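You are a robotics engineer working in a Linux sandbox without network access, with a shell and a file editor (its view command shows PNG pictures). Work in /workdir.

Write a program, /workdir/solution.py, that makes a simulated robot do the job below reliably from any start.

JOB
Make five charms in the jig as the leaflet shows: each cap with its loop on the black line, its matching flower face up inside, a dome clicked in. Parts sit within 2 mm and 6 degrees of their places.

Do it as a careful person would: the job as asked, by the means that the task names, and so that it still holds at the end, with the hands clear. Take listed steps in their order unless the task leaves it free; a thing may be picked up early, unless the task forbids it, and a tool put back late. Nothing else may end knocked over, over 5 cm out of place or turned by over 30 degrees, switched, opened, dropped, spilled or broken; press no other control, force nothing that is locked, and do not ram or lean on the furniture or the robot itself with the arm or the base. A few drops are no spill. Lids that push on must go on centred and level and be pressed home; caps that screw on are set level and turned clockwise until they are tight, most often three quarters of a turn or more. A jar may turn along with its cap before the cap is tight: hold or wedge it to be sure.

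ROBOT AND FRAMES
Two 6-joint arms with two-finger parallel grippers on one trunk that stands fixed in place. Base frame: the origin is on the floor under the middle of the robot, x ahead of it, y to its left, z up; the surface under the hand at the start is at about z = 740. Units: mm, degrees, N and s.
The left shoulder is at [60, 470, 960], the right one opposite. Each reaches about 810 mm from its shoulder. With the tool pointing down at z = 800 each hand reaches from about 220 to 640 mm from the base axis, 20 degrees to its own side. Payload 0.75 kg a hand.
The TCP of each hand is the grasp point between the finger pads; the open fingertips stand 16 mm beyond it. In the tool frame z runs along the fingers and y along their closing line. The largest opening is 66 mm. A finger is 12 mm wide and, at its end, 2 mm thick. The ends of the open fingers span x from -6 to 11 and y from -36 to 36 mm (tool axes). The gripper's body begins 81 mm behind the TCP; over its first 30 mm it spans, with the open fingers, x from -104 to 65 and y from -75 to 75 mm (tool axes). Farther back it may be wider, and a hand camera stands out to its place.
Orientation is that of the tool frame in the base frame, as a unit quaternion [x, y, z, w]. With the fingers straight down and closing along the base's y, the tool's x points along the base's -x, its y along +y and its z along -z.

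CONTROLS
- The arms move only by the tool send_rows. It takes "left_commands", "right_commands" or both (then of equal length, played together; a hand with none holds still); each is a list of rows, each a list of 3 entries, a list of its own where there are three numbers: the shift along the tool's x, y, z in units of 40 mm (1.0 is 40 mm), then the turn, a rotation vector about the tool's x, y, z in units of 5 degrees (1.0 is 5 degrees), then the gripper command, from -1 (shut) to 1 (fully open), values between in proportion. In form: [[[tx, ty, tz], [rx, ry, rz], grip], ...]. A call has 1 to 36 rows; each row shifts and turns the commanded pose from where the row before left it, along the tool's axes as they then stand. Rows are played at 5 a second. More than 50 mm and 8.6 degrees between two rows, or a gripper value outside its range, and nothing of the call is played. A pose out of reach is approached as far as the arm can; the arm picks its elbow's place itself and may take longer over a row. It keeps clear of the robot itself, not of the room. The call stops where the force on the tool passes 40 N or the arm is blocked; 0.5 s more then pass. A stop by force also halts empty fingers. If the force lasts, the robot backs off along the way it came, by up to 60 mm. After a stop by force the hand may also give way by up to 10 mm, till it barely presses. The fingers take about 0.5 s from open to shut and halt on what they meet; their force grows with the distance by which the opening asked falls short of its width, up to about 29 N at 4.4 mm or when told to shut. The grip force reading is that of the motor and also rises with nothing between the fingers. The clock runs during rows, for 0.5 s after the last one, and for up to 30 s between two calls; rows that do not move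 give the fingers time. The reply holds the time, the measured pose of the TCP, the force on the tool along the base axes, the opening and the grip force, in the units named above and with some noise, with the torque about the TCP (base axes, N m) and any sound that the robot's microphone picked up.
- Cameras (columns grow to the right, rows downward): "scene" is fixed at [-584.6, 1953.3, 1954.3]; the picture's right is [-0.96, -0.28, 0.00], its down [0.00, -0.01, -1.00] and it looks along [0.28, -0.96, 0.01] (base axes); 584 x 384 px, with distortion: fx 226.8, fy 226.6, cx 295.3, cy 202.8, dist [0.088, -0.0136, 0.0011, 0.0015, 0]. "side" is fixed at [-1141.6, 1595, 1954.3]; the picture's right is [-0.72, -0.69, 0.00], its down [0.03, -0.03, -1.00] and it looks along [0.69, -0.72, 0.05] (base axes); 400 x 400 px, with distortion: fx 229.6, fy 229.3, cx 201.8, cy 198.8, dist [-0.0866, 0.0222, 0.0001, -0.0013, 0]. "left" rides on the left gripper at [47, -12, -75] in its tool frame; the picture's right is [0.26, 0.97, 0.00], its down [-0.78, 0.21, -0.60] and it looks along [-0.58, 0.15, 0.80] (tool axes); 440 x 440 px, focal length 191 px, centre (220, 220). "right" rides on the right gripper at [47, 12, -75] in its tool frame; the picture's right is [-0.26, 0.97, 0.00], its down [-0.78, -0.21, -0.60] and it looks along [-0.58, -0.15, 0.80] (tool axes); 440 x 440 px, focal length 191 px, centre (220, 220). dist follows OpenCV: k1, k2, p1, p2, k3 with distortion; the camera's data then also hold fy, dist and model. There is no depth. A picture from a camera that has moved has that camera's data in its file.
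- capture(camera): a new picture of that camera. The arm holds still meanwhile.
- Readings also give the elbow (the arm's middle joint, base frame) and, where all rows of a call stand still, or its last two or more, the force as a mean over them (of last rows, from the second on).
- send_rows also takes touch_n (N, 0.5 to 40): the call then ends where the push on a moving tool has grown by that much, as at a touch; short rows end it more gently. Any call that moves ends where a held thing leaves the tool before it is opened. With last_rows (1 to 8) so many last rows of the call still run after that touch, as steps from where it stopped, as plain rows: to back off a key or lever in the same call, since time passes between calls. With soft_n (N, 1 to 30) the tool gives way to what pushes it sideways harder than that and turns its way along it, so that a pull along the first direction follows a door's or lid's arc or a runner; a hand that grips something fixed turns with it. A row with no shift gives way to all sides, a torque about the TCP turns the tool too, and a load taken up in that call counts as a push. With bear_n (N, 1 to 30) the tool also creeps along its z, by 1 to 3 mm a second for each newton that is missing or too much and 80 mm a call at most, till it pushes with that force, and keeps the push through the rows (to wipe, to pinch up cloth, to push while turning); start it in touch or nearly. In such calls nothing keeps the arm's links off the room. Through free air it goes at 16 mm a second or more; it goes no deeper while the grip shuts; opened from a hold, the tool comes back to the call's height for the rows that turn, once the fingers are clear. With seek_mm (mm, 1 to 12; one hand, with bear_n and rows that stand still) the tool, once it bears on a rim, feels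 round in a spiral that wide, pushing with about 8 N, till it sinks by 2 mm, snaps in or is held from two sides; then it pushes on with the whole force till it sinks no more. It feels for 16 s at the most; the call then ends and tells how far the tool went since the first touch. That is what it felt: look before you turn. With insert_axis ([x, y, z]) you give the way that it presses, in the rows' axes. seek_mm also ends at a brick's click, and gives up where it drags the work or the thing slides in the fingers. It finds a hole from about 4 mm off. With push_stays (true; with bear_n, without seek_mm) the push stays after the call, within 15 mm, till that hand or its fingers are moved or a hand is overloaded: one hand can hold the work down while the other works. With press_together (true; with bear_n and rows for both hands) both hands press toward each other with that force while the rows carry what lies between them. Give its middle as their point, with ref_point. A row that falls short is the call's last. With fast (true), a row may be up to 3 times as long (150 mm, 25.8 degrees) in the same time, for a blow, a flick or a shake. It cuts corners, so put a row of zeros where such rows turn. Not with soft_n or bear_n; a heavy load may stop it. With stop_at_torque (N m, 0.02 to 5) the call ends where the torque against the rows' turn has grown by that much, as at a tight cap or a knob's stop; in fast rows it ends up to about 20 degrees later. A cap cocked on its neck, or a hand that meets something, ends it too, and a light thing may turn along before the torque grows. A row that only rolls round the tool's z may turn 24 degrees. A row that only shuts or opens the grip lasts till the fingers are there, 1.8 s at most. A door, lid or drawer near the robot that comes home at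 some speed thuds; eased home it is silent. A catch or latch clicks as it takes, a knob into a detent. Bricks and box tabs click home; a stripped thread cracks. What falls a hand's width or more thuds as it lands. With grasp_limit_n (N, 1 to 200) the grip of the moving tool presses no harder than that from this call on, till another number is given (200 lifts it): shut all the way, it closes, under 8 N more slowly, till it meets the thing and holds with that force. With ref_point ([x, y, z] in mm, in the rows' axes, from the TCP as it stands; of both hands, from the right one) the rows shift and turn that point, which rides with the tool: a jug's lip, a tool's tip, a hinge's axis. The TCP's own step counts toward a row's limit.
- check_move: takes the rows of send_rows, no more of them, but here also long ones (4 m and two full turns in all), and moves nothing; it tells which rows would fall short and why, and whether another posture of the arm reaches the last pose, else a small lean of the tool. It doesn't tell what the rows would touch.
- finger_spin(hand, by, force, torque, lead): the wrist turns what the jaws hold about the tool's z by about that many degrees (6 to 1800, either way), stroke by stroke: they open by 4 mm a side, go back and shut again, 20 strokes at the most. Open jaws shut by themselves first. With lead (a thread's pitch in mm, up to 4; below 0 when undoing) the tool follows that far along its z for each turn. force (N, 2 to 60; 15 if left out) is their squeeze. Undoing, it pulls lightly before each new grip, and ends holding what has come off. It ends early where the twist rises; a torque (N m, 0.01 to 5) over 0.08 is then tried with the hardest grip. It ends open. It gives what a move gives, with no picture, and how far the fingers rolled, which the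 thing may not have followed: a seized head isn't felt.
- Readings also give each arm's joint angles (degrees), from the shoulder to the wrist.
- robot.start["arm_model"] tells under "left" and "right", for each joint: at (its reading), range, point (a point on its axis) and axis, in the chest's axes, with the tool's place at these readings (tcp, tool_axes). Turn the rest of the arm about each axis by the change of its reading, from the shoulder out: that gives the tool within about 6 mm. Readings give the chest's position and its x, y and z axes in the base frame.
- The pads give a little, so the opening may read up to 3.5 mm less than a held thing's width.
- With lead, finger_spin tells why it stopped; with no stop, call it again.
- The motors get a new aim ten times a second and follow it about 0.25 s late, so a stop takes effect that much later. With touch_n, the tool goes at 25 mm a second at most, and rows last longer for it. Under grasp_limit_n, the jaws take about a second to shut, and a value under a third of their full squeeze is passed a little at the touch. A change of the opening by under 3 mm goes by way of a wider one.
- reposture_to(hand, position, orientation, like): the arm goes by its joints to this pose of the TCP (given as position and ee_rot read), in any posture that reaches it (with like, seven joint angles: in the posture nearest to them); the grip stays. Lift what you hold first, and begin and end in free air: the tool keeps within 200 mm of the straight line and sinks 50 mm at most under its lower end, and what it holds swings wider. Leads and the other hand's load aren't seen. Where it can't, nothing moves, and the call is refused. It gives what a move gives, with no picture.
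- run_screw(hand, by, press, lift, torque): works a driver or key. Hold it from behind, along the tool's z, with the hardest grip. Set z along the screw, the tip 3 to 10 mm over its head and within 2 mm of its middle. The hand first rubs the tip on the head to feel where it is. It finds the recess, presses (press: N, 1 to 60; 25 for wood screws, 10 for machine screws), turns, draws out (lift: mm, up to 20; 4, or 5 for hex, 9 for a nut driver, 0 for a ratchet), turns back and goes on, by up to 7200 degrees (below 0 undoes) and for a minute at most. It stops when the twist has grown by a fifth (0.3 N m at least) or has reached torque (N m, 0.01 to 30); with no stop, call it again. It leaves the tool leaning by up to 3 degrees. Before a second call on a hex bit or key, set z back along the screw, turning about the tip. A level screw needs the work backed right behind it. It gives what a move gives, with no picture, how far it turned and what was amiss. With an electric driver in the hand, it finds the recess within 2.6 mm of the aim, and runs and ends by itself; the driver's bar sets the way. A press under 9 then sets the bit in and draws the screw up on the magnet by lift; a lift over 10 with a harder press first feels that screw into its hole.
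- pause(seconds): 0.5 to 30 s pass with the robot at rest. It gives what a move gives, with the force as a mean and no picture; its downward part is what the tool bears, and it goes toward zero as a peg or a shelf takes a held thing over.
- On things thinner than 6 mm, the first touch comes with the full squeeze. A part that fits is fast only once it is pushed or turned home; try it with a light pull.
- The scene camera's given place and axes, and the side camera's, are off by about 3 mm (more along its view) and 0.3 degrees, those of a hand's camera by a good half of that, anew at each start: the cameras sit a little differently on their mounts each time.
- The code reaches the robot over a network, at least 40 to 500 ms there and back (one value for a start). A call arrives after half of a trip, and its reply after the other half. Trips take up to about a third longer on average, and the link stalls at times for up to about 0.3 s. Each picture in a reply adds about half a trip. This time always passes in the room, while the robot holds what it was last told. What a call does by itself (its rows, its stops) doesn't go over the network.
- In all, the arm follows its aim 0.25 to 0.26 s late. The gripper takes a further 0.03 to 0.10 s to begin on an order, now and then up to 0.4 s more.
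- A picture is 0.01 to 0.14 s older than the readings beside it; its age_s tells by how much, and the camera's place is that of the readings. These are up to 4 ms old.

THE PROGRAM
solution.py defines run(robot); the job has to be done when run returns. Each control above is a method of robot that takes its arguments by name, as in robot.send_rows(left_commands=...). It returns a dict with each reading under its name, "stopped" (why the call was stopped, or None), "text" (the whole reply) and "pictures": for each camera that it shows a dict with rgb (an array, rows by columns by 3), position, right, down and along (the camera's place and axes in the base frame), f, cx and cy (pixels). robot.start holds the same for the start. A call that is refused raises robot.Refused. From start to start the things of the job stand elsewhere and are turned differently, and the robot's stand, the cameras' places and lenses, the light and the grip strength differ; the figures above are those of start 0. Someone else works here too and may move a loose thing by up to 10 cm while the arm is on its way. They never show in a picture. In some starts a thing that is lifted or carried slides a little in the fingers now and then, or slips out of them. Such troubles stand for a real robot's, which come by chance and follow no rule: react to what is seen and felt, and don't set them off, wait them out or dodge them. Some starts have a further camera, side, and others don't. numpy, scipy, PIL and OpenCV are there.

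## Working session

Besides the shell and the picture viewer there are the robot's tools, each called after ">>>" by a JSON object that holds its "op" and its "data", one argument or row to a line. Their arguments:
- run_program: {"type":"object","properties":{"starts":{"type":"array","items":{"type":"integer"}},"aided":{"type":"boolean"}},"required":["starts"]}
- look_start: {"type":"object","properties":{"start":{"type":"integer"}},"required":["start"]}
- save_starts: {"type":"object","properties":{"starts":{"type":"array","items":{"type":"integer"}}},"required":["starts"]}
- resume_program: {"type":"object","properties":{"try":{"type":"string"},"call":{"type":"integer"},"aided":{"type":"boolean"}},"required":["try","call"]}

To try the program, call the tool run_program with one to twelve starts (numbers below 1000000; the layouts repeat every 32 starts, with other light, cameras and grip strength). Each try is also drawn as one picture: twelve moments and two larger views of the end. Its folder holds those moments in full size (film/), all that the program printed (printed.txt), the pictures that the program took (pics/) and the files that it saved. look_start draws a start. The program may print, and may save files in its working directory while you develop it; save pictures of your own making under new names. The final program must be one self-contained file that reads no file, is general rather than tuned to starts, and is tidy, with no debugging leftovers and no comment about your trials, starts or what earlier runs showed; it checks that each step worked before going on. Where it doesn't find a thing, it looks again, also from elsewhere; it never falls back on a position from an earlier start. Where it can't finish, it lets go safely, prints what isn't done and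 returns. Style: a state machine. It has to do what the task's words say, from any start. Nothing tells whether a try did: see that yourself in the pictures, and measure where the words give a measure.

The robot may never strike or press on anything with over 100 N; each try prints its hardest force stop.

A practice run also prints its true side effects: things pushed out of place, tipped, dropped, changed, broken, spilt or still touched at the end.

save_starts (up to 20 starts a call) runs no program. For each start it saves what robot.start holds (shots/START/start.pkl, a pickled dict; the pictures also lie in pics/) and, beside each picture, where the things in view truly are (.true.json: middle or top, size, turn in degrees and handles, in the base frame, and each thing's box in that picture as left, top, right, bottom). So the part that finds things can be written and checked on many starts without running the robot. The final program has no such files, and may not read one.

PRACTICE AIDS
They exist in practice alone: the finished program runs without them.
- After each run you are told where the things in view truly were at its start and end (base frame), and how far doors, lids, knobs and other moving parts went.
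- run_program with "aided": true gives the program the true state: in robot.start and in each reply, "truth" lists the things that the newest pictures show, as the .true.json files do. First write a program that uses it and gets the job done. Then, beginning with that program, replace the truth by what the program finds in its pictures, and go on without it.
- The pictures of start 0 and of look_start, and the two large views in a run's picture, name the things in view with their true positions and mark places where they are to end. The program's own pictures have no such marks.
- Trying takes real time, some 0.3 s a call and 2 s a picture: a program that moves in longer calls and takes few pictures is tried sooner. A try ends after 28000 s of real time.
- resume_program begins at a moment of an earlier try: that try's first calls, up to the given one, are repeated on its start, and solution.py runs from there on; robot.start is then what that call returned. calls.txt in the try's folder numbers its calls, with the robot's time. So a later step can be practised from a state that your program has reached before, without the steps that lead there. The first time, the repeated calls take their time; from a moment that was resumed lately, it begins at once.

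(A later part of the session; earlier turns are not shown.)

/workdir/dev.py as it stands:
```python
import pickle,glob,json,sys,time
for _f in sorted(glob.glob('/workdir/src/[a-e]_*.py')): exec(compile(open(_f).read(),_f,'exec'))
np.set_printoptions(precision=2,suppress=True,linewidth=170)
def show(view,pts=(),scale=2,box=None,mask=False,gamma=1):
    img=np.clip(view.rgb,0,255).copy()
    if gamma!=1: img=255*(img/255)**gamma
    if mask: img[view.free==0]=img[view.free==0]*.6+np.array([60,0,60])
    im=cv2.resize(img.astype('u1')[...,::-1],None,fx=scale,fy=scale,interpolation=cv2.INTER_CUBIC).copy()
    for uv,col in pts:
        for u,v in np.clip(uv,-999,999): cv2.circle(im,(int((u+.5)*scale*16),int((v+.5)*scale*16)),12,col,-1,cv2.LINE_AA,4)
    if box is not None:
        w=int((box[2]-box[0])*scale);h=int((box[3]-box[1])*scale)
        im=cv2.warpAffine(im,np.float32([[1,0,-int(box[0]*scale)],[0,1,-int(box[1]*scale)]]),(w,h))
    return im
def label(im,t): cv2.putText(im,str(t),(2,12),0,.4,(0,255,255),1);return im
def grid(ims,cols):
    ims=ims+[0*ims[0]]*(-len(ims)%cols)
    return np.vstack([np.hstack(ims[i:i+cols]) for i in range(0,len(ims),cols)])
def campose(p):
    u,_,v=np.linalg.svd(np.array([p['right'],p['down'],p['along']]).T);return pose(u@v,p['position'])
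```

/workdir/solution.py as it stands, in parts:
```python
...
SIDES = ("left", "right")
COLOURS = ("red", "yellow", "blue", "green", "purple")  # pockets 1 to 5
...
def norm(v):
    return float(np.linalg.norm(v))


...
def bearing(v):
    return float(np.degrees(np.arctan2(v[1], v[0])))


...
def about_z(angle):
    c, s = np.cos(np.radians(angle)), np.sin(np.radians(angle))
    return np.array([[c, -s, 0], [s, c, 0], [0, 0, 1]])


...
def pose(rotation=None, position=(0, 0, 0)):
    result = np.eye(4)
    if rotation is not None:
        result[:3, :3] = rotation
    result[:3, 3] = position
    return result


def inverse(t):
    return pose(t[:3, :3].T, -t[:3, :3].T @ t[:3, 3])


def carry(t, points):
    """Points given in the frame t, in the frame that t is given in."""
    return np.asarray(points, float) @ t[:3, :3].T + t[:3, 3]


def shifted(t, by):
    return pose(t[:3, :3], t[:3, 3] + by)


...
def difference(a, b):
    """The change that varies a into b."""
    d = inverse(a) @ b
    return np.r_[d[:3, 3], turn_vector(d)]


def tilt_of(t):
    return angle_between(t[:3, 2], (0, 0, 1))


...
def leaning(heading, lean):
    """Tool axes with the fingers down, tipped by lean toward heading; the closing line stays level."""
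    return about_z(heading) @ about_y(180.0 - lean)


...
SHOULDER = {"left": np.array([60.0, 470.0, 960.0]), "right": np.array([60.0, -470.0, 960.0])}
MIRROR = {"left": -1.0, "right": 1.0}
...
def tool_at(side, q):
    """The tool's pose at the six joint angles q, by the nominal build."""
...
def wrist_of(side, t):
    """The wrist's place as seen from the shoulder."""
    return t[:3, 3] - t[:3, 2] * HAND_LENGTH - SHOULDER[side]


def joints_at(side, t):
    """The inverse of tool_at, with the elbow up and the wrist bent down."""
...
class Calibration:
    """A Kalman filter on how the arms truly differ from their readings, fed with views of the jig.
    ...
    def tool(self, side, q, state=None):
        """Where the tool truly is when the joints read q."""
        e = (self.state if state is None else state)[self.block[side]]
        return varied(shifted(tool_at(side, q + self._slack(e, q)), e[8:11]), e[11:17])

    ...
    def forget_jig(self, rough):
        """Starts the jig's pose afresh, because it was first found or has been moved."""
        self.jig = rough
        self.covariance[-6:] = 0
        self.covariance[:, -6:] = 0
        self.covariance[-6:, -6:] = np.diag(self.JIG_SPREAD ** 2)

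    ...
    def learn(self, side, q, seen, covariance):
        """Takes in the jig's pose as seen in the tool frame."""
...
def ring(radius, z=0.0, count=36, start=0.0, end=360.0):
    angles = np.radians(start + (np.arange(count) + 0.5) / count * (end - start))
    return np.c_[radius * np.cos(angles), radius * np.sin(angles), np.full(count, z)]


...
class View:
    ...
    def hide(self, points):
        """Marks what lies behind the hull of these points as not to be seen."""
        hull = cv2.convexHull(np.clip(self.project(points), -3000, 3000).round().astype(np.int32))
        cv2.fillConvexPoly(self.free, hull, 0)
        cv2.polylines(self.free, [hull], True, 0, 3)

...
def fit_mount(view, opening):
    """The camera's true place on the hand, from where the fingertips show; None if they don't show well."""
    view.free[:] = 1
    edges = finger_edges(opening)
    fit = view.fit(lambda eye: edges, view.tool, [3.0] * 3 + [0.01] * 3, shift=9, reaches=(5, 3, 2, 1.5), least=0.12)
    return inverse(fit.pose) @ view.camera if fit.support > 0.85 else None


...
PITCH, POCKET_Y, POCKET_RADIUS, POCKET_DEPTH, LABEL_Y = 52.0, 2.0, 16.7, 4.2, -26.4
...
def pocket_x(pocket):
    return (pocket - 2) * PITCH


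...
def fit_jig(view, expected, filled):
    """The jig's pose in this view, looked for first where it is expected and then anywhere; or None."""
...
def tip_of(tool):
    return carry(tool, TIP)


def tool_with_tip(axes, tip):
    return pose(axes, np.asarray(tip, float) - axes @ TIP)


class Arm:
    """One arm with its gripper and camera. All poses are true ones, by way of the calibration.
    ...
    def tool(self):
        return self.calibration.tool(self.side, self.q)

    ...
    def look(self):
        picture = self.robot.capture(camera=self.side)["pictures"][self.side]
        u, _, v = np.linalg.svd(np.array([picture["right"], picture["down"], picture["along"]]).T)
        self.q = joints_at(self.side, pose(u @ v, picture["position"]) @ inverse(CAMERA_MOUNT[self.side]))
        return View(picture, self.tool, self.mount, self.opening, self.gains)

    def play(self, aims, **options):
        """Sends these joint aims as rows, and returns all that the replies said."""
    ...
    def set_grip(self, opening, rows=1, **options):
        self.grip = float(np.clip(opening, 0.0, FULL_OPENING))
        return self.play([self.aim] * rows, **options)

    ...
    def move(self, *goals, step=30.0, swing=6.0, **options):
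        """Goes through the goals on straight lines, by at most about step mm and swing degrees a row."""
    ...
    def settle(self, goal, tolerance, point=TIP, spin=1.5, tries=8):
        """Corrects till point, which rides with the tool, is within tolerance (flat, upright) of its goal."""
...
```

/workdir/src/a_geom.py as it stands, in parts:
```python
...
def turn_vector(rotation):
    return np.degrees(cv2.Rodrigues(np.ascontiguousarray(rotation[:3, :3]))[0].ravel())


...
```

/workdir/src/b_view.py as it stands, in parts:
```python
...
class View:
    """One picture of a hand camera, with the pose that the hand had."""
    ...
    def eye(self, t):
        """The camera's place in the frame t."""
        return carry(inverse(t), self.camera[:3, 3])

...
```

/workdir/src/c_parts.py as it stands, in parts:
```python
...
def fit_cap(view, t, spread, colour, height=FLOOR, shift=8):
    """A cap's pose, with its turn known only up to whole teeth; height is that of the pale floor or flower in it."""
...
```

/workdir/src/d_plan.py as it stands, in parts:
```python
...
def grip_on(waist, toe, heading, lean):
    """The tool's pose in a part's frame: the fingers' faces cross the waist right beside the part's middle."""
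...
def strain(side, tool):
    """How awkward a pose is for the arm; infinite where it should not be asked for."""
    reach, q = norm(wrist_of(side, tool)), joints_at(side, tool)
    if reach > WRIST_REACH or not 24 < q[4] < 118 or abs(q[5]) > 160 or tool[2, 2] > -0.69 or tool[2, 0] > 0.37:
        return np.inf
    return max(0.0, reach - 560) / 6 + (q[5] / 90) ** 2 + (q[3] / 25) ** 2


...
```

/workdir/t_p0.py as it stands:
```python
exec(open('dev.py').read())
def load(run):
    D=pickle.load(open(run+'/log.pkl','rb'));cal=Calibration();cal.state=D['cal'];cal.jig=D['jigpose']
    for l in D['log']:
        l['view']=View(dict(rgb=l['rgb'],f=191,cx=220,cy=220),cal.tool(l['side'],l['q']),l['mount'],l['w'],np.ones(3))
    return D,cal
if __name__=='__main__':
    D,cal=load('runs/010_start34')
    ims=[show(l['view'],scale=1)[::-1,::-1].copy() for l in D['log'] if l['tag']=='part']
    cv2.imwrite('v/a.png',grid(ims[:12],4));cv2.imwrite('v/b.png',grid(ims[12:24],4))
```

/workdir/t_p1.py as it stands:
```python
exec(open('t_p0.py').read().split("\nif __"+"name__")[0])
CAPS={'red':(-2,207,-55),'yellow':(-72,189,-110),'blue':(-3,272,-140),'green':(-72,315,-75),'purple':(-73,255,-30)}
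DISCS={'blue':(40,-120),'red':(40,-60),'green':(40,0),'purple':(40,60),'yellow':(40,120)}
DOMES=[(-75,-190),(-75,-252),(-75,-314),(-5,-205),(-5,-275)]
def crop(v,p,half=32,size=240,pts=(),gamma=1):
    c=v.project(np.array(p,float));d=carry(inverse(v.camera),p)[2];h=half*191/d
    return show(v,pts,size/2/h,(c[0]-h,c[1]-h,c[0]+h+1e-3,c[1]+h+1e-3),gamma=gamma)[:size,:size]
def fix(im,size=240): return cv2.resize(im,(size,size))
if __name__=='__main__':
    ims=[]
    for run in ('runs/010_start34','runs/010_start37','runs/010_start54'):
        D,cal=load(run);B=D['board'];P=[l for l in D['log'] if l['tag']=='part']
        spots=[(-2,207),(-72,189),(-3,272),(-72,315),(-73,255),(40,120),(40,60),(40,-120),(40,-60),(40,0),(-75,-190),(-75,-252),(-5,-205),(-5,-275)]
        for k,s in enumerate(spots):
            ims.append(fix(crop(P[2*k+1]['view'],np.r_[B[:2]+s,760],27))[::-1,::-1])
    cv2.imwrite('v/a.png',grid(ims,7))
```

```bash
cd /workdir && cat > exp.py <<'E'

import pickle
np.set_printoptions(precision=2,suppress=True,linewidth=170)
LOG=[]
DOMES=[(-75,-190),(-75,-252),(-75,-314),(-5,-205),(-5,-275)]
def axes_for(side,tip,dh=0,t0=0):
    h=bearing(tip-SHOULDER[side])+dh
    for t in range(t0,60):
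        T=tool_with_tip(leaning(h,t),tip)
        if norm(wrist_of(side,T))<585: return T
def up(t,z): return shifted(t,(0,0,z))
def plan(kind,P,G,sides=SIDES):
    best=(np.inf,)
    for side in sides:
        for lean in LEANS:
            hs=np.arange(0,360,10.);H=[grip_on(kind.waist,kind.toe,h,lean) for h in hs]
            a=np.array([strain(side,P@h) for h in H]);b=np.array([strain(side,G@h) for h in H])
            if kind is CAP: c=a+b+np.where(np.abs(np.sin(np.radians(hs)))>.7,0,np.inf);cost=c.min();i=j=c.argmin()
            else: cost=a.min()+b.min();i=a.argmin();j=b.argmin()
            best=min(best,(cost+lean/3,side,lean,hs[i],hs[j]))
    return best
def run(robot):
  try: go(robot)
  finally: pickle.dump(LOG,open('log.pkl','wb'))
def go(robot):
    cal=Calibration();arms={s:Arm(robot,s,cal) for s in SIDES};rng=np.random.default_rng(1)
    tr={t['name']:t for t in robot.start['truth']};B=np.array(tr['charms project board']['centre']);J=np.array(tr['charm jig']['centre'])
    def shot(a,tag,**kw):
        v=a.look();LOG.append(dict(side=a.side,tag=tag,tool=v.tool,w=a.opening,rgb=v.rgb.clip(0,255).astype('u1'),mount=a.mount,jig=cal.jig,**kw));return v
    def park(a): a.move(up(a.tool,max(0,830-a.tip[2])),axes_for(a.side,np.array([300,-MIRROR[a.side]*330,900.])))
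    filled=set()
    def seejig(a,v):
        fit=fit_jig(v,cal.jig,filled)
        if fit:
            if cal.jig is None: cal.forget_jig(fit.pose)
            seen=inverse(v.tool)@fit.pose;cal.learn(a.side,a.q,seen,fit.covariance);return a.tool@seen
    for a in arms.values(): park(a)
    for s,a in arms.items():
        m=fit_mount(shot(a,'park'),a.opening);a.mount=m
        n=0
        while n<9:
            tip=J+[rng.uniform(-20,80),rng.uniform(-60,100)*-MIRROR[s],rng.uniform(60,130) if n else 130]
            T=axes_for(s,tip,rng.uniform(-110,110) if n else 0,int(rng.uniform(-10,30)) if n else 0)
            if T is None or joints_at(s,T)[4]<22 or tilt_of(T)<140: continue
            n+=1;a.move(T);seejig(a,shot(a,'jig'))
        park(a)
    off=cal.jig[:3,3]-cal.jig[:3,2]*11-J;print('offset',off)
    def sound(t): return [l for l in t.splitlines() if 'sound' in l.lower() or 'hear' in l.lower() or 'click' in l.lower() or 'thud' in l.lower()]
    def fit(kind,v,P,c,spread=LEVEL,shift=10):
        if kind is CAP: return fit_cap(v,P,spread,c,shift=shift)
        return v.fit(flower_model if kind is FLOWER else post_model,P,spread,shift,(3,2,1.5,1.5))
    cur=[None]
    def use(side):
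        if cur[0] not in (None,side): park(arms[cur[0]])
        cur[0]=side;return arms[side]
    def travel(a,T): z=812;a.move(up(a.tool,max(0,z-a.tip[2])),up(T,max(0,z-tip_of(T)[2])),T)
    for kind,c in [(CAP,0),(FLOWER,0),(DOME,0),(CAP,4),(FLOWER,4),(DOME,4),(CAP,2),(FLOWER,2),(DOME,2)]:
        if kind is CAP: t=tr[COLOURS[c]+' charm cap'];P=pose(about_z(t['yaw']),np.array(t['centre'])+off-(0,0,3))@pose(None,(0,-3.5,0))
        elif kind is FLOWER: t=tr[COLOURS[c]+' flower disc'];P=pose(None,np.array(t['centre'])+off-(0,0,1))
        else: P=pose(None,np.r_[B[:2]+DOMES[c],757]+off)
        place=pose(None,(pocket_x(c),POCKET_Y,-POCKET_DEPTH))
        cost,side,lean,h1,h2=plan(kind,P,cal.jig@place);a=use(side);H=grip_on(kind.waist,kind.toe,h1,lean)
        a.grip=66;travel(a,up(P@H,35));f=fit(kind,shot(a,'far',kind=kind.name,c=c,P=P),P,c);P=f.pose
        a.move(up(P@H,14));f=fit(kind,shot(a,'near',kind=kind.name,c=c,P=P),P,c,shift=4);print('==',kind.name,c,side,lean,'fit',round(f.support,2),difference(P,f.pose)[:3]);P=pose(about_z(bearing(f.pose[:3,0])),f.pose[:3,3])
        a.grip=kind.width+14;a.move(P@H,step=8);ok=a.settle(P@H,(.9,.7));shot(a,'at',kind=kind.name,c=c,P=P)
        said=a.set_grip(0,grasp_limit_n=kind.squeeze);held=inverse(a.tool)@P
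        print('grip',ok,difference(P@H,a.tool)[:3],'w',a.opening,a.reply[side+'_grasp_force'],sound(said))
        a.move(up(a.tool,25),step=10);v=shot(a,'held',kind=kind.name,c=c,P=a.tool@held)
        if kind is not DOME:
            f=fit(kind,v,v.tool@held,c,TIPPED,4);print('in hand',round(f.support,2),f.count,difference(v.tool@held,f.pose),a.opening);held=inverse(v.tool)@f.pose
        lift={'cap':2.4,'flower':RIM+1.2-FLOWER.toe,'dome':RIM+1.2-DOME.toe}[kind.name]
        def goal(jig): return jig@place@pose(about_z(h2-h1),(0,0,lift))@inverse(held)
        travel(a,up(goal(cal.jig),16));v=shot(a,'over',kind=kind.name,c=c,P=a.tool@held)
        if kind is not DOME:
            f=fit(kind,v,v.tool@held,c,TIPPED,4);print('in hand',round(f.support,2),f.count,difference(v.tool@held,f.pose),a.opening);held=inverse(v.tool)@f.pose
        v.hide(carry(v.tool@held,np.vstack([ring(17,0,12),ring(17,7,12)])));jig=seejig(a,v);G=goal(jig);pt=held[:3,3]
        a.move(up(G,4),step=8);a.settle(up(G,4),(1.2,1.5),pt,tries=3);a.move(G,step=3);ok=a.settle(G,(.6,.8),pt,tries=10);shot(a,'set',kind=kind.name,c=c,P=a.tool@held)
        e=carry(a.tool,pt)-carry(G,pt);said=a.set_grip(kind.width+8,2);print('let go',ok,e,sound(said))
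        a.move(up(a.tool,22),step=10);a.set_grip(66);filled.add(c);v=shot(a,'after',kind=kind.name,c=c,P=jig@place);jig=seejig(a,v)
        f=fit_cap(v,jig@place,TIPPED,c,FLOOR if kind is CAP else FLOOR+FLOWER_TOP,4);print('cap in pocket',round(f.support,2),difference(jig@place,f.pose))
        if kind is DOME:
            top=carry(jig@place,(0,0,DOME.seat+DOME_TOP))
            T=jig@place@grip_on(DOME.seat+DOME_TOP+.3,DOME.seat+DOME_TOP,h2,lean)
            a.set_grip(0,grasp_limit_n=5);a.move(up(T,5),step=10);a.settle(up(T,5),(1,1.5));start=a.tool;aim0=a.aim.copy();T0=tool_at(side,aim0)
            for d in list(range(6,60,6))+[40,20,0,-20]:
                try: said=a.play([joints_at(side,up(T0,-d))]*2)
                except Setback as e: print(e);break
                print(' press',d,a.tip-tip_of(T),np.array(a.reply[side+'_ft_force']),sound(said))
                if sound(said) and c==0: print(said)
            a.way[:]=0;a.move(up(T,25));a.set_grip(66);v=shot(a,'pressed',kind=kind.name,c=c,P=jig@place)
    park(a)
E
cat src/[a-e]_*.py exp.py > solution.py
```

```text
(no output)
```

>>> {"op": "run_program", "data": {
  "starts": [38],
  "aided": true
}}

```text
start 38: the program crashed; ended at 413 s after 328 calls; force stops 1, the hardest at 41 N; side effects: none; picture: runs/011_start38/film.png
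truly, at the start (base frame, mm): charm jig middle [399.0, 1.0, 759.0], turned 178.0 degrees; red charm cap middle [538.0, 182.0, 760.0], turned -55.0 degrees; red flower disc middle [580.0, -85.0, 758.0], turned 90.0 degrees; yellow charm cap middle [468.0, 164.0, 760.0], turned -110.0 degrees; yellow flower disc middle [580.0, 95.0, 758.0], turned 160.0 degrees; blue charm cap middle [537.0, 248.0, 760.0], turned -140.0 degrees; blue flower disc middle [580.0, -145.0, 758.0], turned -130.0 degrees; green charm cap middle [468.0, 290.0, 760.0], turned -75.0 degrees; green flower disc middle [580.0, -25.0, 758.0], turned -60.0 degrees; purple charm cap middle [467.0, 230.0, 760.0], turned -30.0 degrees; purple flower disc middle [580.0, 35.0, 758.0], turned 10.0 degrees; glass dome middle [465.0, -215.0, 761.0], turned 90.0 degrees; charms project board middle [540.0, -25.0, 748.0], turned -90.0 degrees; teal t-shirt middle [560.0, -528.0, 776.0], its own corners (two of the hem, then the upper outer ends) [[555.0, -449.0, 745.0], [563.0, -521.0, 745.0], [461.0, -577.0, 745.0], [636.0, -473.0, 745.0]], the middle of its top edge [536.0, -612.0, 749.0], 20% lying open; shirt basket middle [550.0, -524.0, 765.0], turned -180.0 degrees
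truly, at the end (base frame, mm): charm jig middle [398.0, 2.0, 759.0], turned 177.0 degrees; red charm cap middle [485.0, -26.0, 778.0], turned 175.0 degrees; red flower disc middle [486.0, -22.0, 777.0], turned 95.0 degrees; yellow charm cap middle [468.0, 164.0, 760.0], turned -110.0 degrees; blue charm cap middle [397.0, -4.0, 769.0], turned 177.0 degrees; blue flower disc middle [397.0, -1.0, 768.0], turned -103.0 degrees; green charm cap middle [468.0, 290.0, 760.0], turned -75.0 degrees; green flower disc middle [580.0, -25.0, 758.0], turned -60.0 degrees; purple charm cap middle [292.0, 1.0, 763.0], turned 162.0 degrees; purple flower disc middle [580.0, 35.0, 758.0], turned 10.0 degrees; glass dome middle [485.0, -22.0, 782.0], turned 105.0 degrees; glass dome middle [465.0, -277.0, 761.0], turned 90.0 degrees; glass dome middle [447.0, -251.0, 753.0], turned 105.0 degrees; charms project board middle [540.0, -25.0, 748.0], turned -90.0 degrees; shirt basket middle [550.0, -524.0, 765.0], turned -180.0 degrees; teal t-shirt middle [560.0, -528.0, 776.0], its own corners (two of the hem, then the upper outer ends) [[555.0, -449.0, 745.0], [563.0, -521.0, 745.0], [461.0, -577.0, 745.0], [636.0, -473.0, 745.0]], the middle of its top edge [536.0, -612.0, 749.0], 20% lying open
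6 -2.56  0.05 -3.77  1.05  0.01] 0.0
let go False [ 1.83  0.78 -0.48] []
cap in pocket 0.52 [ 0.4   0.38 -2.38  1.07  0.63 -2.96]
== dome 4 right 0 fit 0.96 [ 0.22 -0.27 -0.34]
grip True [-2.36 -0.27 -0.34] w 24.5 10.1 []
let go True [0.59 0.39 0.22] []
cap in pocket 0.65 [-0.34 -0.45 -3.87  1.86 -1.65  0.27]
 press 6 [1.04 0.57 0.49] [-0.8  0.9  3.7] []
 press 12 [ 1.14  0.59 -0.31] [-1.1 -1.4 11.7] ['heard: snap']
 press 18 [ 1.34  0.84 -0.52] [-3. -8. 17.] []
 press 24 [ 1.56  1.12 -0.61] [ -6.7 -15.6  24.4] []
 press 30 [ 2.06  1.32 -1.01] [ -9.3 -20.3  30.4] []
the right arm was stopped in row 2 (right hand): the force on the tool passed its limit at 41 N (the readings are from after the stop); the commanded pose is now the measured one
== cap 2 left 6 fit 0.95 [ 0.29 -0.14 -0.17]
grip True [-1.9   0.57  0.94] w 31.7 9.9 []
in hand 0.95 63 [-0.57 -0.76  0.17  0.42 -0.49 -0.03] 31.7
in hand 0.91 60 [ 0.03 -0.01 -0.1  -0.33  0.31  0.14] 31.7
let go True [ 0.56 -0.45  0.38] []
cap in pocket 0.82 [-0.55  1.08 -0.97 -2.22 -0.82  0.82]
== flower 2 right 12 fit 1.0 [ 0.02 -0.29  0.16]
grip False [1.92 0.13 1.3 ] w 24.5 4.4 []
in hand 0.69 20 [ 0.81 -0.69 -1.39 -3.79  1.61 -0.01] 24.5
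in hand 0.8 24 [ 0.08  0.45  0.68  3.85 -2.72 -0.01] 24.5
let go True [ 0.48 -0.25 -0.09] []
cap in pocket 0.7 [-0.85 -0.68 -2.17 -1.16  1.43  0.67]
== dome 2 right 6 fit 1.0 [ 0.09 -0.05 -0.86]
grip True [-1.12 -1.16 -1.26] w 24.5 9.6 []
Traceback (most recent call last):
  File "solution.py", line 812, in run
    try: go(robot)
         ~~^^^^^^^
  File "solution.py", line 862, in go
    travel(a,up(goal(cal.jig),16));v=shot(a,'over',kind=kind.name,c=c,P=a.tool@held)
    ~~~~~~^^^^^^^^^^^^^^^^^^^^^^^^
  File "solution.py", line 845, in travel
    def travel(a,T): z=812;a.move(up(a.tool,max(0,z-a.tip[2])),up(T,max(0,z-tip_of(T)[2])),T)
                           ~~~~~~^^^^^^^^^^^^^^^^^^^^^^^^^^^^^^^^^^^^^^^^^^^^^^^^^^^^^^^^^^^^
  File "solution.py", line 707, in move
    said = self.play(aims + aims[-1:], **options)
  File "solution.py", line 663, in play
    raise Setback(f"the {self.side} arm was {self.reply['stopped']}")
<run_path>.Setback: the right arm was stopped in row 10 (right hand): the held thing left the tool; the commanded pose is now the measured one
```

```bash
cd /workdir; cat runs/011_start38/printed.txt | head -70; cat > t_log.py <<'E'
exec(open('t_p1.py').read().split("\nif __"+"name__")[0])
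def loadlog(run):
    L=pickle.load(open(run+'/log.pkl','rb'))
    for l in L: l['view']=View(dict(rgb=l['rgb'],f=191,cx=220,cy=220),l['tool'],l['mount'],l['w'],np.ones(3))
    return L
if __name__=='__main__':
    L=[l for l in loadlog(sys.argv[1]) if l['tag'] in sys.argv[2].split(',')]
    ims=[label(fix(crop(l['view'],carry(l['P'],(0,0,3)),32,260,gamma=.8),260)[::-1,::-1].copy(),f"{l['tag']} {l['kind']} {l['c']}") for l in L]
    n=int(sys.argv[3])
    cv2.imwrite('v/a.png',grid(ims[:n*5],n))
    if len(ims)>n*5: cv2.imwrite('v/b.png',grid(ims[n*5:n*10],n))
E
python3 t_log.py runs/011_start38 at,held,over,set,after,pressed 6
```

```text
offset [-3.6   0.82 -4.17]
== cap 0 left 24 fit 0.97 [-0.04 -0.1   0.12]
grip True [0.11 0.74 0.36] w 31.3 9.5 []
in hand 0.91 53 [-1.07 -0.57  0.32  0.15  1.27 -0.12] 31.3
in hand 0.95 55 [-0.1   0.23 -0.2  -0.4   0.07  0.36] 31.3
let go True [ 1.   -0.1   0.26] []
cap in pocket 0.84 [-0.23  0.47 -0.3  -1.16 -0.88 -0.25]
== flower 0 right 24 fit 0.71 [-0.07  0.16  0.06]
grip False [ 2.58 -0.55  2.39] w 24.1 8.1 []
in hand 0.79 22 [-0.18 -0.74  1.18  0.32  1.46  0.  ] 24.1
in hand 0.96 26 [ 0.4  -0.35 -0.03 -1.28 -1.3   0.  ] 24.1
let go True [0.51 0.61 0.09] []
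cap in pocket 0.91 [-0.6   0.14 -0.17  1.02 -2.28  4.19]
== dome 0 right 18 fit 1.0 [ 0.51  0.21 -0.59]
grip True [-1.86  0.5  -0.22] w 24.5 9.5 []
let go True [ 0.56 -0.38  0.03] []
cap in pocket 0.83 [-0.46 -0.22  0.07  1.51 -1.64 -1.26]
 press 6 [1.17 1.88 1.01] [-7.8 -8.   3.3] []
 press 12 [ 2.41  2.98 -2.77] [-5.  -5.4  4.2] ['heard: snap']
time: 181.8
left_position: [307.9, 327.9, 919.6]
left_ee_rot: [0.253, 0.967, -0.005, 0.028]
left_ft_force: [0.8, -0.7, -0.6]
left_ft_torque: [0.0, -0.01, 0.02]
left_width: 65.9
left_grasp_force: 0.2
left_joint angles: [30.1, -8.8, 0.0, 128.0, -0.4, 57.6, 0.9]
left_elbow: [71.0, 464.0, 1265.8]
right_position: [506.9, -3.4, 798.1]
right_ee_rot: [-0.389, 0.904, 0.067, 0.165]
right_ft_force: [-5.0, -5.4, 4.2]
right_ft_torque: [-0.09, 0.08, 0.03]
right_width: 0.0
right_grasp_force: 12.6
right_joint angles: [46.3, 58.6, 0.0, 46.9, -0.3, 54.0, -0.2]
right_elbow: [258.1, -262.0, 1065.0]
right joints allow a turn about the tool's z of: [170.0, -170.0]
chest position: [0.0, -0.1, 960.0]
chest axes: [[1.0, 0.0, 0.0001], [0.0, 1.0, 0.0], [-0.0001, 0.0, 1.0]]
head pan, tilt: [2.2, 47.2]
heard: snap
 press 18 [ 3.62  3.81 -4.57] [-4.6 -5.3  6.6] []
 press 24 [ 5.17  5.78 -4.96] [-2.1 -3.8  8.9] []
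 press 30 [ 6.75  7.39 -5.73] [ 1.6 -0.2 10.3] []
 press 36 [ 7.83  9.48 -9.93] [3.8 1.4 6.9] []
 press 42 [  8.86  10.52 -10.71] [-5.  -6.1 14.6] []
 press 48 [ 10.5   12.59 -12.2 ] [-4.3 -5.6 14.8] []
 press 54 [ 10.7   12.69 -12.3 ] [-10.6 -12.8  21.6] []
 press 40 [  9.45  11.44 -12.91] [ 3.1  2.5 10.9] []
 press 20 [  3.64   4.93 -15.67] [5.5 6.1 2.3] []
 press 0 [ -2.02   0.23 -11.1 ] [ 1.3  0.7 -2.9] []
 press -20 [-3.8  -1.88  2.59] [ 0.4 -0.1 -4.1] []
== cap 4 left 0 fit 0.98 [ 0.07 -0.05  0.08]
grip True [0.34 0.66 0.88] w 31.7 9.9 []
in hand 0.99 69 [-1.09 -0.15  0.32 -1.02 -0.36 -0.08] 31.7
in hand 0.94 66 [ 0.11  0.53 -1.18 -0.23 -1.71  6.27] 31.3
let go True [ 0.08 -1.    0.29] []
cap in pocket 0.6 [ 0.62  0.09 -0.31 -3.84  1.63 -6.36]
== flower 4 left 24 fit 0.96 [ 0.25 -0.23 -0.11]
grip False [-7.79 -0.17 -5.09] w 0.0 3.8 []
in hand 0.23 8 [ 0.95 -1.47  0.92  3.46 -1.98  0.09] 0.0
in hand 0.21 7 [ 0.26 -2.56  0.05 -3.77  1.05  0.01] 0.0
let go False [ 1.83  0.78 -0.48] []
cap in pocket 0.52 [ 0.4   0.38 -2.38  1.07  0.63 -2.96]
== dome 4 right 0 fit 0.96 [ 0.22 -0.27 -0.34]
grip True [-2.36 -0.27 -0.34] w 24.5 10.1 []
let go True [0.59 0.39 0.22] []
cap in pocket 0.65 [-0.34 -0.45 -3.87  1.86 -1.65  0.27]
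 press 6 [1.04 0.57 0.49] [-0.8  0.9  3.7] []
 press 12 [ 1.14  0.59 -0.31] [-1.1 -1.4 11.7] ['heard: snap']
```

View /workdir/v/a.png

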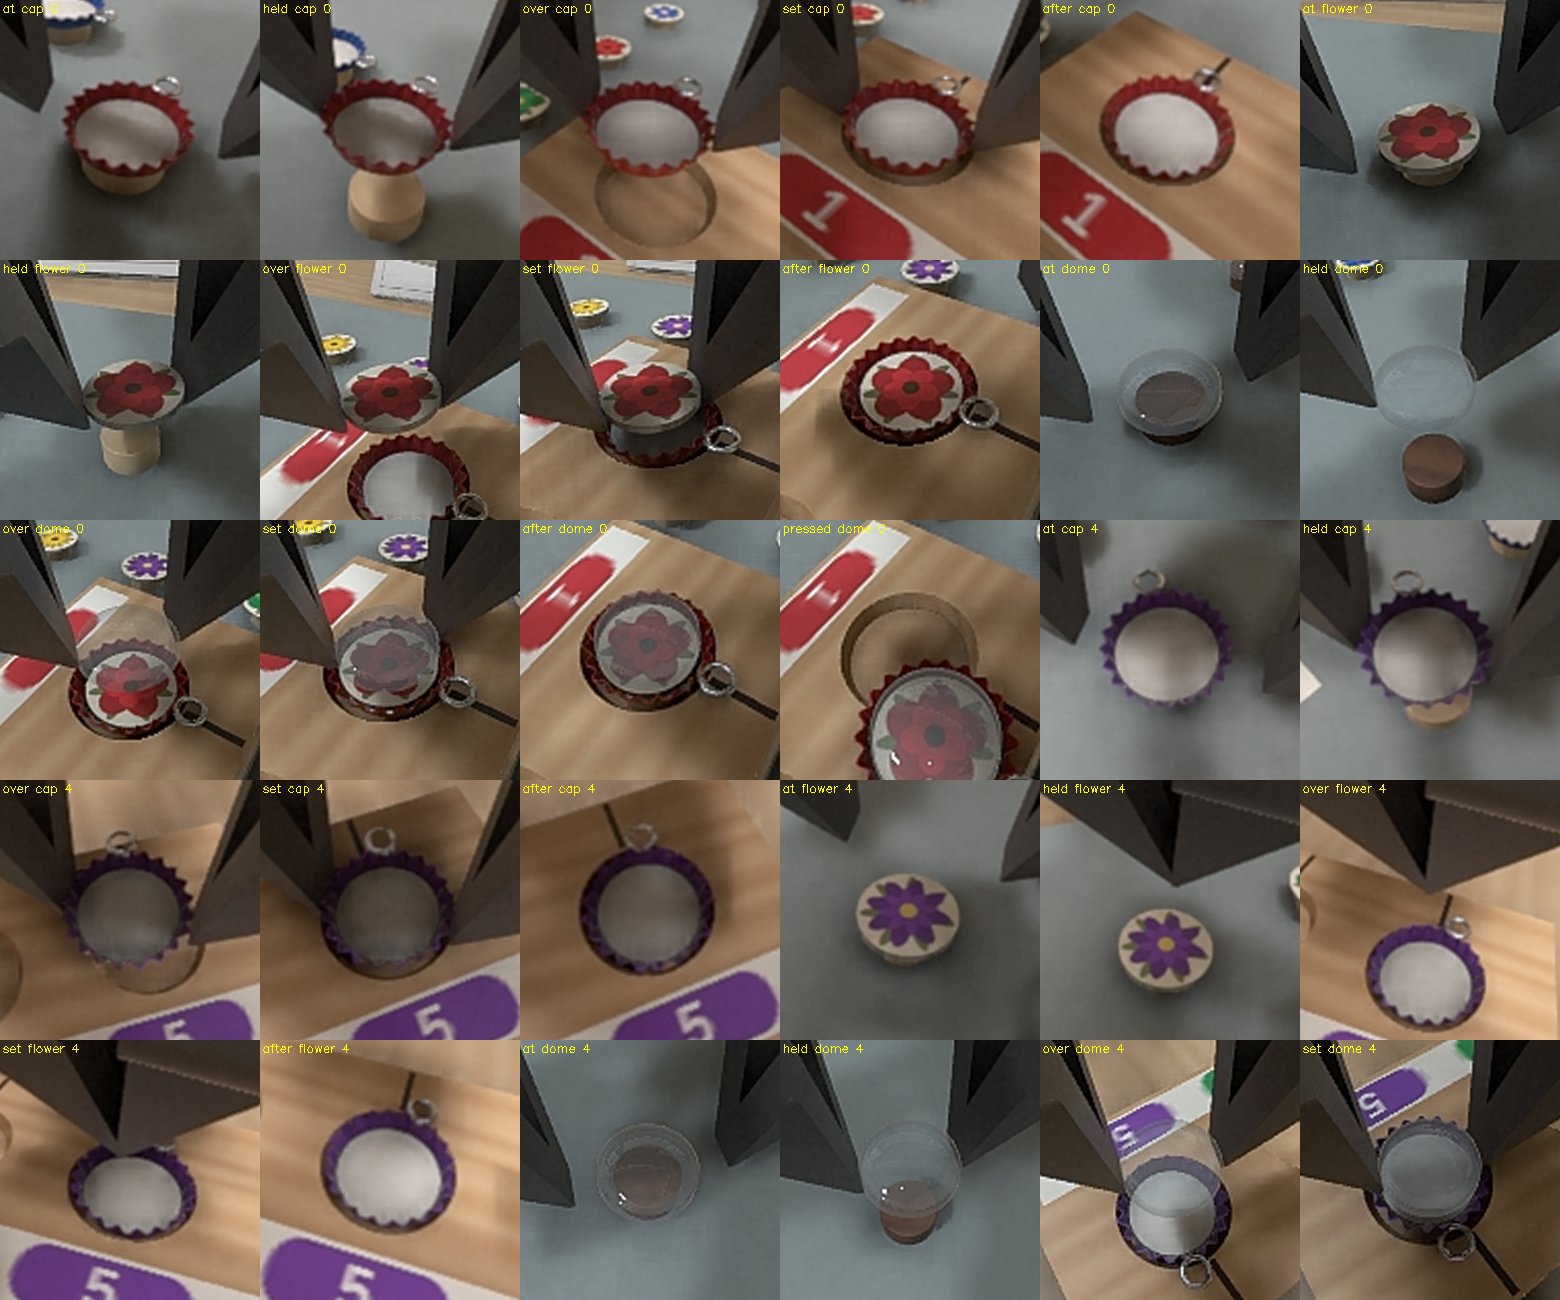

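View /workdir/v/b.png

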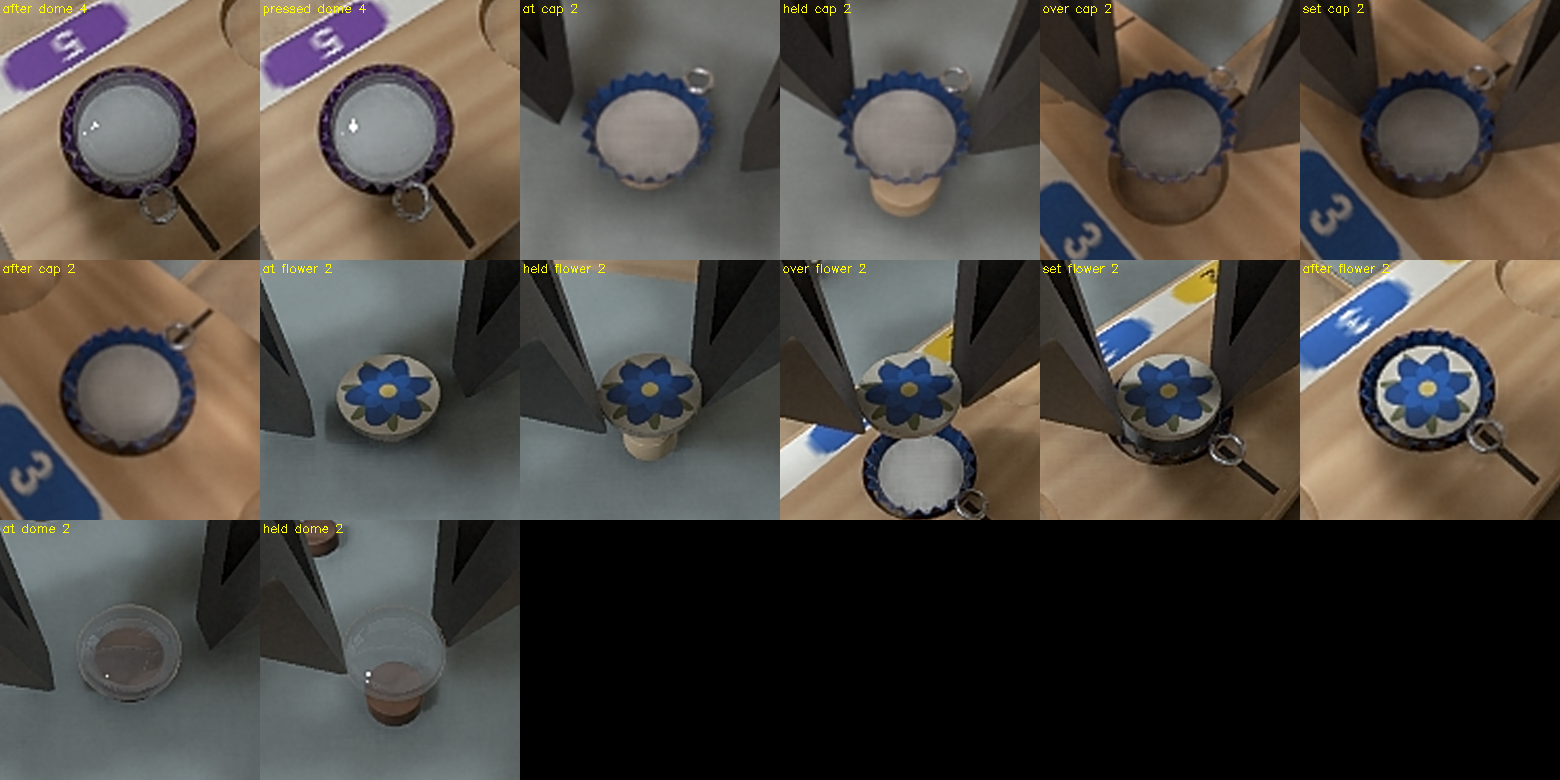

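```bash
cd /workdir && head -c 1500 runs/011_start38/calls.txt; echo; sed -n 150,200p runs/011_start38/calls.txt | cut -c1-220; ls -la --time-style=full-iso runs/011_start38/pics | sed -n '2,6p;60,64p' ; ls runs/011_start38/pics | wc -l; cat > t_q.py <<'E'
exec(open('t_log.py').read().split("\nif __"+"name__")[0])
for l in loadlog('runs/011_start38'):
    if l['tag'] in('near','at','set'): print(l['tag'],l['kind'],l['c'],l['side'],joints_at(l['side'],l['tool']),round(norm(wrist_of(l['side'],l['tool']))),tip_of(l['tool'])-l['P'][:3,3])
E
python3 t_q.py
```

```text
1 2.8 s send_rows
2 5.2 s send_rows
3 5.2 s capture
4 8.0 s send_rows
5 8.1 s capture
6 10.4 s send_rows
7 10.5 s capture
8 14.0 s send_rows
9 14.1 s capture
10 17.3 s send_rows
11 17.4 s capture
12 20.6 s send_rows
13 20.6 s capture
14 22.7 s send_rows
15 22.7 s capture
16 25.8 s send_rows
17 25.8 s capture
18 30.2 s send_rows
19 30.3 s capture
20 33.9 s send_rows
21 34.0 s capture
22 37.8 s send_rows
23 37.9 s capture
24 41.5 s send_rows
25 41.5 s capture
26 44.4 s send_rows
27 44.4 s capture
28 49.7 s send_rows
29 49.7 s capture
30 54.4 s send_rows
31 54.4 s capture
32 55.9 s send_rows
33 55.9 s capture
34 58.0 s send_rows
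35 58.0 s capture
36 61.9 s send_rows
37 61.9 s capture
38 65.0 s send_rows
39 65.0 s capture
40 67.6 s send_rows
41 67.7 s capture
42 72.4 s send_rows
43 77.1 s send_rows
44 77.1 s capture
45 78.3 s send_rows
46 78.4 s capture
47 79.8 s send_rows
48 80.8 s send_rows
49 81.7 s send_rows
50 81.8 s capture
51 83.8 s send_rows
52 85.3 s send_rows
53 85.4 s capture
54 91.8 s send_rows
55 91.9 s capture
56 93.3 s send_rows
57 94.2 s send_rows
58 95.6 s send_rows
59 96.6 s send_rows
60 96.6 s capture
61 97.8 s send_rows
62 99.4 s send_rows
63 100.3 s send_rows
64 100.4 s capture
65 104.9 s send_rows
66 109.1 s send_rows
67 109.1 s capture
68 110.3 s send_rows
69 110.4 s capture
70 111.8 s send_rows
71 112.8 s send_rows
72 113.7 s send_rows
73 114.7 s send_rows
74 115.7 s send_rows
75 116.6 s send_rows
76 117.6 s send_rows
77 118.5 s send_rows
78 119.5 s send_r
150 202.7 s send_rows
151 202.7 s capture
152 203.9 s send_rows
153 204.0 s capture
154 205.4 s send_rows
155 207.0 s send_rows
156 207.1 s capture
157 209.2 s send_rows
158 210.7 s send_rows
159 210.8 s capture
160 218.2 s send_rows
161 218.3 s capture
162 219.7 s send_rows
163 220.7 s send_rows
164 221.6 s send_rows
165 222.6 s send_rows
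166 223.9 s send_rows
167 224.9 s send_rows
168 225.9 s send_rows
169 225.9 s capture
170 227.1 s send_rows
171 228.7 s send_rows
172 229.7 s send_rows
173 229.7 s capture
174 234.8 s send_rows
175 234.9 s capture
176 236.1 s send_rows
177 236.2 s capture
178 237.7 s send_rows
179 238.6 s send_rows
180 239.6 s send_rows
181 240.6 s send_rows
182 241.5 s send_rows
183 242.6 s send_rows
184 243.6 s send_rows
185 244.5 s send_rows
186 245.7 s send_rows
187 245.7 s capture
188 248.7 s send_rows
189 250.3 s send_rows
190 250.3 s capture
191 254.4 s send_rows
192 254.4 s capture
193 255.8 s send_rows
194 256.8 s send_rows
195 258.2 s send_rows
196 259.1 s send_rows
197 260.1 s send_rows
198 261.1 s send_rows
199 262.0 s send_rows
200 263.0 s send_rows
drwxr-xr-x 2 agent agent   4096 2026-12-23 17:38:05.502815225 +0000 .
drwxr-xr-x 4 agent agent   4096 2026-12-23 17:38:39.156843830 +0000 ..
-rw-r--r-- 1 agent agent    195 1970-01-01 00:00:00.000000000 +0000 000_left.json
-rw-r--r-- 1 agent agent 242532 1970-01-01 00:00:00.000000000 +0000 000_left.png
-rw-r--r-- 1 agent agent    199 1970-01-01 00:00:00.000000000 +0000 000_right.json
-rw-r--r-- 1 agent agent    195 1970-01-01 00:00:00.000000000 +0000 069_left.json
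-rw-r--r-- 1 agent agent 237454 1970-01-01 00:00:00.000000000 +0000 069_left.png
-rw-r--r-- 1 agent agent    196 1970-01-01 00:00:00.000000000 +0000 074_left.json
-rw-r--r-- 1 agent agent 237842 1970-01-01 00:00:00.000000000 +0000 074_left.png
-rw-r--r-- 1 agent agent    195 1970-01-01 00:00:00.000000000 +0000 079_left.json
172
near cap 0 left [ 39.62  54.1   58.71 -25.02  71.11 104.01] 555 [ 3.28  1.52 20.8 ]
at cap 0 left [ 39.9   55.72  58.97 -25.71  70.02 105.4 ] 554 [1.19 2.03 4.55]
set cap 0 left [ 44.24  57.14  52.81  13.17  47.54 -35.  ] 566 [ 0.75 -2.73  4.42]
near flower 0 right [36.36 58.55 51.18  2.18 47.3  -4.62] 569 [ 1.77  2.09 13.44]
at flower 0 right [36.29 59.5  52.68  2.37 43.98 -5.16] 567 [ 2.44  1.52 -1.99]
set flower 0 right [47.22 53.3  61.54 -1.89 38.14 -0.65] 548 [ 1.86  1.91 -3.44]
near dome 0 right [ 32.91  30.2  104.85  -1.98  26.84   4.59] 415 [-0.71 -0.02 17.58]
at dome 0 right [ 32.6   32.57 104.53  -0.99  24.36   3.99] 416 [1.7  0.81 2.53]
set dome 0 right [47.06 58.12 48.82 -0.99 53.05 -0.11] 574 [2.07 3.17 3.1 ]
near cap 4 left [30.84 37.09 89.07  0.45 53.92 60.96] 471 [-0.97 -2.7  18.48]
at cap 4 left [30.81 38.78 89.66 -0.32 51.29 61.47] 469 [ 0.29 -0.41  2.03]
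set cap 4 left [ 65.4   44.31  77.2   -4.37  54.85 -60.22] 508 [-0.03  0.16  2.67]
near flower 4 left [39.98 68.14 32.45  0.12 56.33 -0.11] 596 [-0.35 -2.39  8.77]
at flower 4 left [39.92 70.7  26.4  -0.12 58.51 -0.09] 601 [ 7.7  -7.14 15.34]
set flower 4 left [ 59.71  35.96  94.76  19.28  29.79 -49.  ] 452 [ 1.81 -5.27  7.8 ]
near dome 4 right [20.12 43.62 76.96  0.35 59.51  0.06] 509 [-2.16  1.46 13.73]
at dome 4 right [19.87 45.66 75.88  0.12 58.86 -0.47] 512 [ 0.85 -0.2   0.75]
set dome 4 right [64.83 48.1  68.97 -2.58 61.88 -1.18] 531 [1.37 2.08 1.17]
near cap 2 left [25.26 42.74 79.   -0.27 52.82  6.15] 503 [-2.55 -3.14 13.7 ]
at cap 2 left [25.22 43.77 79.54 -1.18 50.69  6.35] 501 [-0.18 -0.69  2.63]
set cap 2 left [55.52 52.85 59.25 -3.1  59.5  -5.24] 553 [ 1.42 -2.81  2.52]
near flower 2 right [32.33 59.18 47.45  0.14 61.52  2.71] 576 [ 0.65  2.04 12.39]
at flower 2 right [32.38 60.48 47.76 -0.47 60.12  2.25] 575 [ 0.6   0.55 -2.47]
set flower 2 right [55.08 48.82 67.27 -1.97 51.91 -1.71] 535 [-1.34 -1.44 -1.35]
near dome 2 right [ 18.01  28.27 106.82   1.61  39.17  -3.1 ] 407 [-2.66  1.56 13.8 ]
at dome 2 right [ 18.13  30.35 106.4    0.16  37.58  -2.36] 409 [-0.11 -0.24  1.37]
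```

```bash
cd /workdir && cat > t_k.py <<'E'
exec(open('dev.py').read())
def jac(side,q):
    T=tool_at(side,q);J=np.zeros((6,6))
    for i in range(6):
        U=tool_at(side,q+.01*np.eye(6)[i]);J[:3,i]=(U[:3,3]-T[:3,3])/1000/np.radians(.01);J[3:,i]=turn_vector(U@inverse(T))/.01
    return J
for f in glob.glob('runs/00*/log.pkl'):
    L=pickle.load(open(f,'rb'))
    if isinstance(L,dict): L=L['log']
    L=[l for l in L if 'qc' in l and 'pic' not in l]
    if len(L)<10: continue
    for side in SIDES:
        X=np.array([np.radians(l['qc']-l['q']) for l in L if l['side']==side]);Y=np.array([jac(side,l['q']).T@np.r_[l['f'],l['tq']] for l in L if l['side']==side])
        if len(X)<10: continue
        print(f,side,len(X))
        for i in range(6):
            ok=abs(X[:,i])<.05;p=np.polyfit(X[ok,i],Y[ok,i],1);print('  ',i,p,np.corrcoef(X[ok,i],Y[ok,i])[0,1].round(2),np.degrees(X[ok,i].std()).round(2),Y[ok,i].std().round(2))
E
python3 t_k.py
```

```text
runs/007_start1/log.pkl left 19
   0 [-14.7    0.15] -0.2 0.23 0.3
   1 [-40.76  -0.18] -0.46 0.83 1.29
   2 [-58.1    0.42] -0.24 0.5 2.08
   3 [18.23  0.13] 0.21 0.13 0.19
   4 [-0.21  0.23] -0.0 0.34 1.54
   5 [-10.59   0.03] -0.81 0.37 0.09
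runs/007_start1/log.pkl right 22
   0 [-51.35   0.03] -0.67 0.18 0.24
   1 [-65.54   0.25] -0.59 0.72 1.38
   2 [-88.68   1.29] -0.42 0.51 1.88
   3 [-5.56 -0.03] -0.31 0.37 0.12
   4 [-19.03   0.62] -0.1 0.4 1.32
   5 [-2.52  0.02] -0.28 0.43 0.07Traceback (most recent call last):
  File "/workdir/t_k.py", line 10, in <module>
    L=[l for l in L if 'qc' in l and 'pic' not in l]
                       ^^^^^^^^^
ValueError: The truth value of an array with more than one element is ambiguous. Use a.any() or a.all()
```

```bash
cd /workdir && cat > spy.py <<'E'

import pickle,time as _time
np.set_printoptions(precision=2,suppress=True,linewidth=170)
SPY=[];TAG=['']
_read0,_look0=Arm._read,Arm.look
def _read1(a,r):
    _read0(a,r);s=a.side
    if hasattr(a,'aim'): SPY.append(dict(what='rows',tag=TAG[0],side=s,t=r['time'],real=_time.time(),aim=a.aim.copy(),q=a.q,way=a.way.copy(),tool=a.tool,f=np.array(r[s+'_ft_force']),tq=np.array(r[s+'_ft_torque']),w=a.opening,gf=r[s+'_grasp_force'],grip=a.grip,stopped=r['stopped'],text='\n'.join(l for l in r['text'].splitlines() if not l.startswith(('left_','right_','time','chest','head pan','right joints','left joints')))))
def _look1(a):
    v=_look0(a);SPY.append(dict(what='look',tag=TAG[0],side=a.side,real=_time.time(),q=a.q,tool=v.tool,w=a.opening,rgb=cv2.imencode('.png',(v.rgb/a.gains).round().clip(0,255).astype('u1'))[1],gains=a.gains,mount=a.mount,jig=a.calibration.jig));return v
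Arm._read,Arm.look=_read1,_look1
_run0=run
def run(robot):
    try: _run0(robot)
    finally: pickle.dump(SPY,open('spy.pkl','wb'))
E
cat > exp.py <<'E'

def up(t,z): return shifted(t,(0,0,z))
def run(robot):
    cal=Calibration();arms={s:Arm(robot,s,cal) for s in SIDES};rng=np.random.default_rng(1)
    for s,a in arms.items():
        m=-MIRROR[s]
        for reach in (575,586,593,597):
            h=-m*35;lean=28
            for d in np.arange(600,800,.5):
                T=tool_with_tip(leaning(h,lean),np.r_[SHOULDER[s][:2]+d*about_z(h)[:2,0],840])
                if norm(wrist_of(s,T))>reach: break
            for k in range(2):
                TAG[0]=f'reach {reach}';a.move(up(T,25),step=30);a.move(T,step=8);ok=a.settle(T,(.7,.7),tries=6);e=a.tip-tip_of(T)
                TAG[0]='drift';a.set_grip(a.grip,3);e1=a.tip-tip_of(T);a.set_grip(0);e2=a.tip-tip_of(T);a.grip=40
                print(s,reach,ok,e,e1,e2)
        for p,lean in (((330,m*170,760),0),((300,m*260,760),15)):
            T=tool_with_tip(leaning(-m*40,lean),p);TAG[0]='go';a.grip=0;a.move(up(T,80),T);a.move(up(T,-28),step=6);base=a.aim.copy()
            TAG[0]='stiff'
            for k in range(12):
                a.play([base+rng.uniform(-1,1,6)*(.5,.4,.4,1,1,1)+(0,.6,.6,0,0,0)]*2)
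            TAG[0]='go';a.way[:]=0;a.move(up(T,80))
        a.move(tool_with_tip(leaning(-m*30,0),(300,m*330,900)))
E
cat src/[a-e]_*.py exp.py spy.py > solution.py
```

```text
(no output)
```

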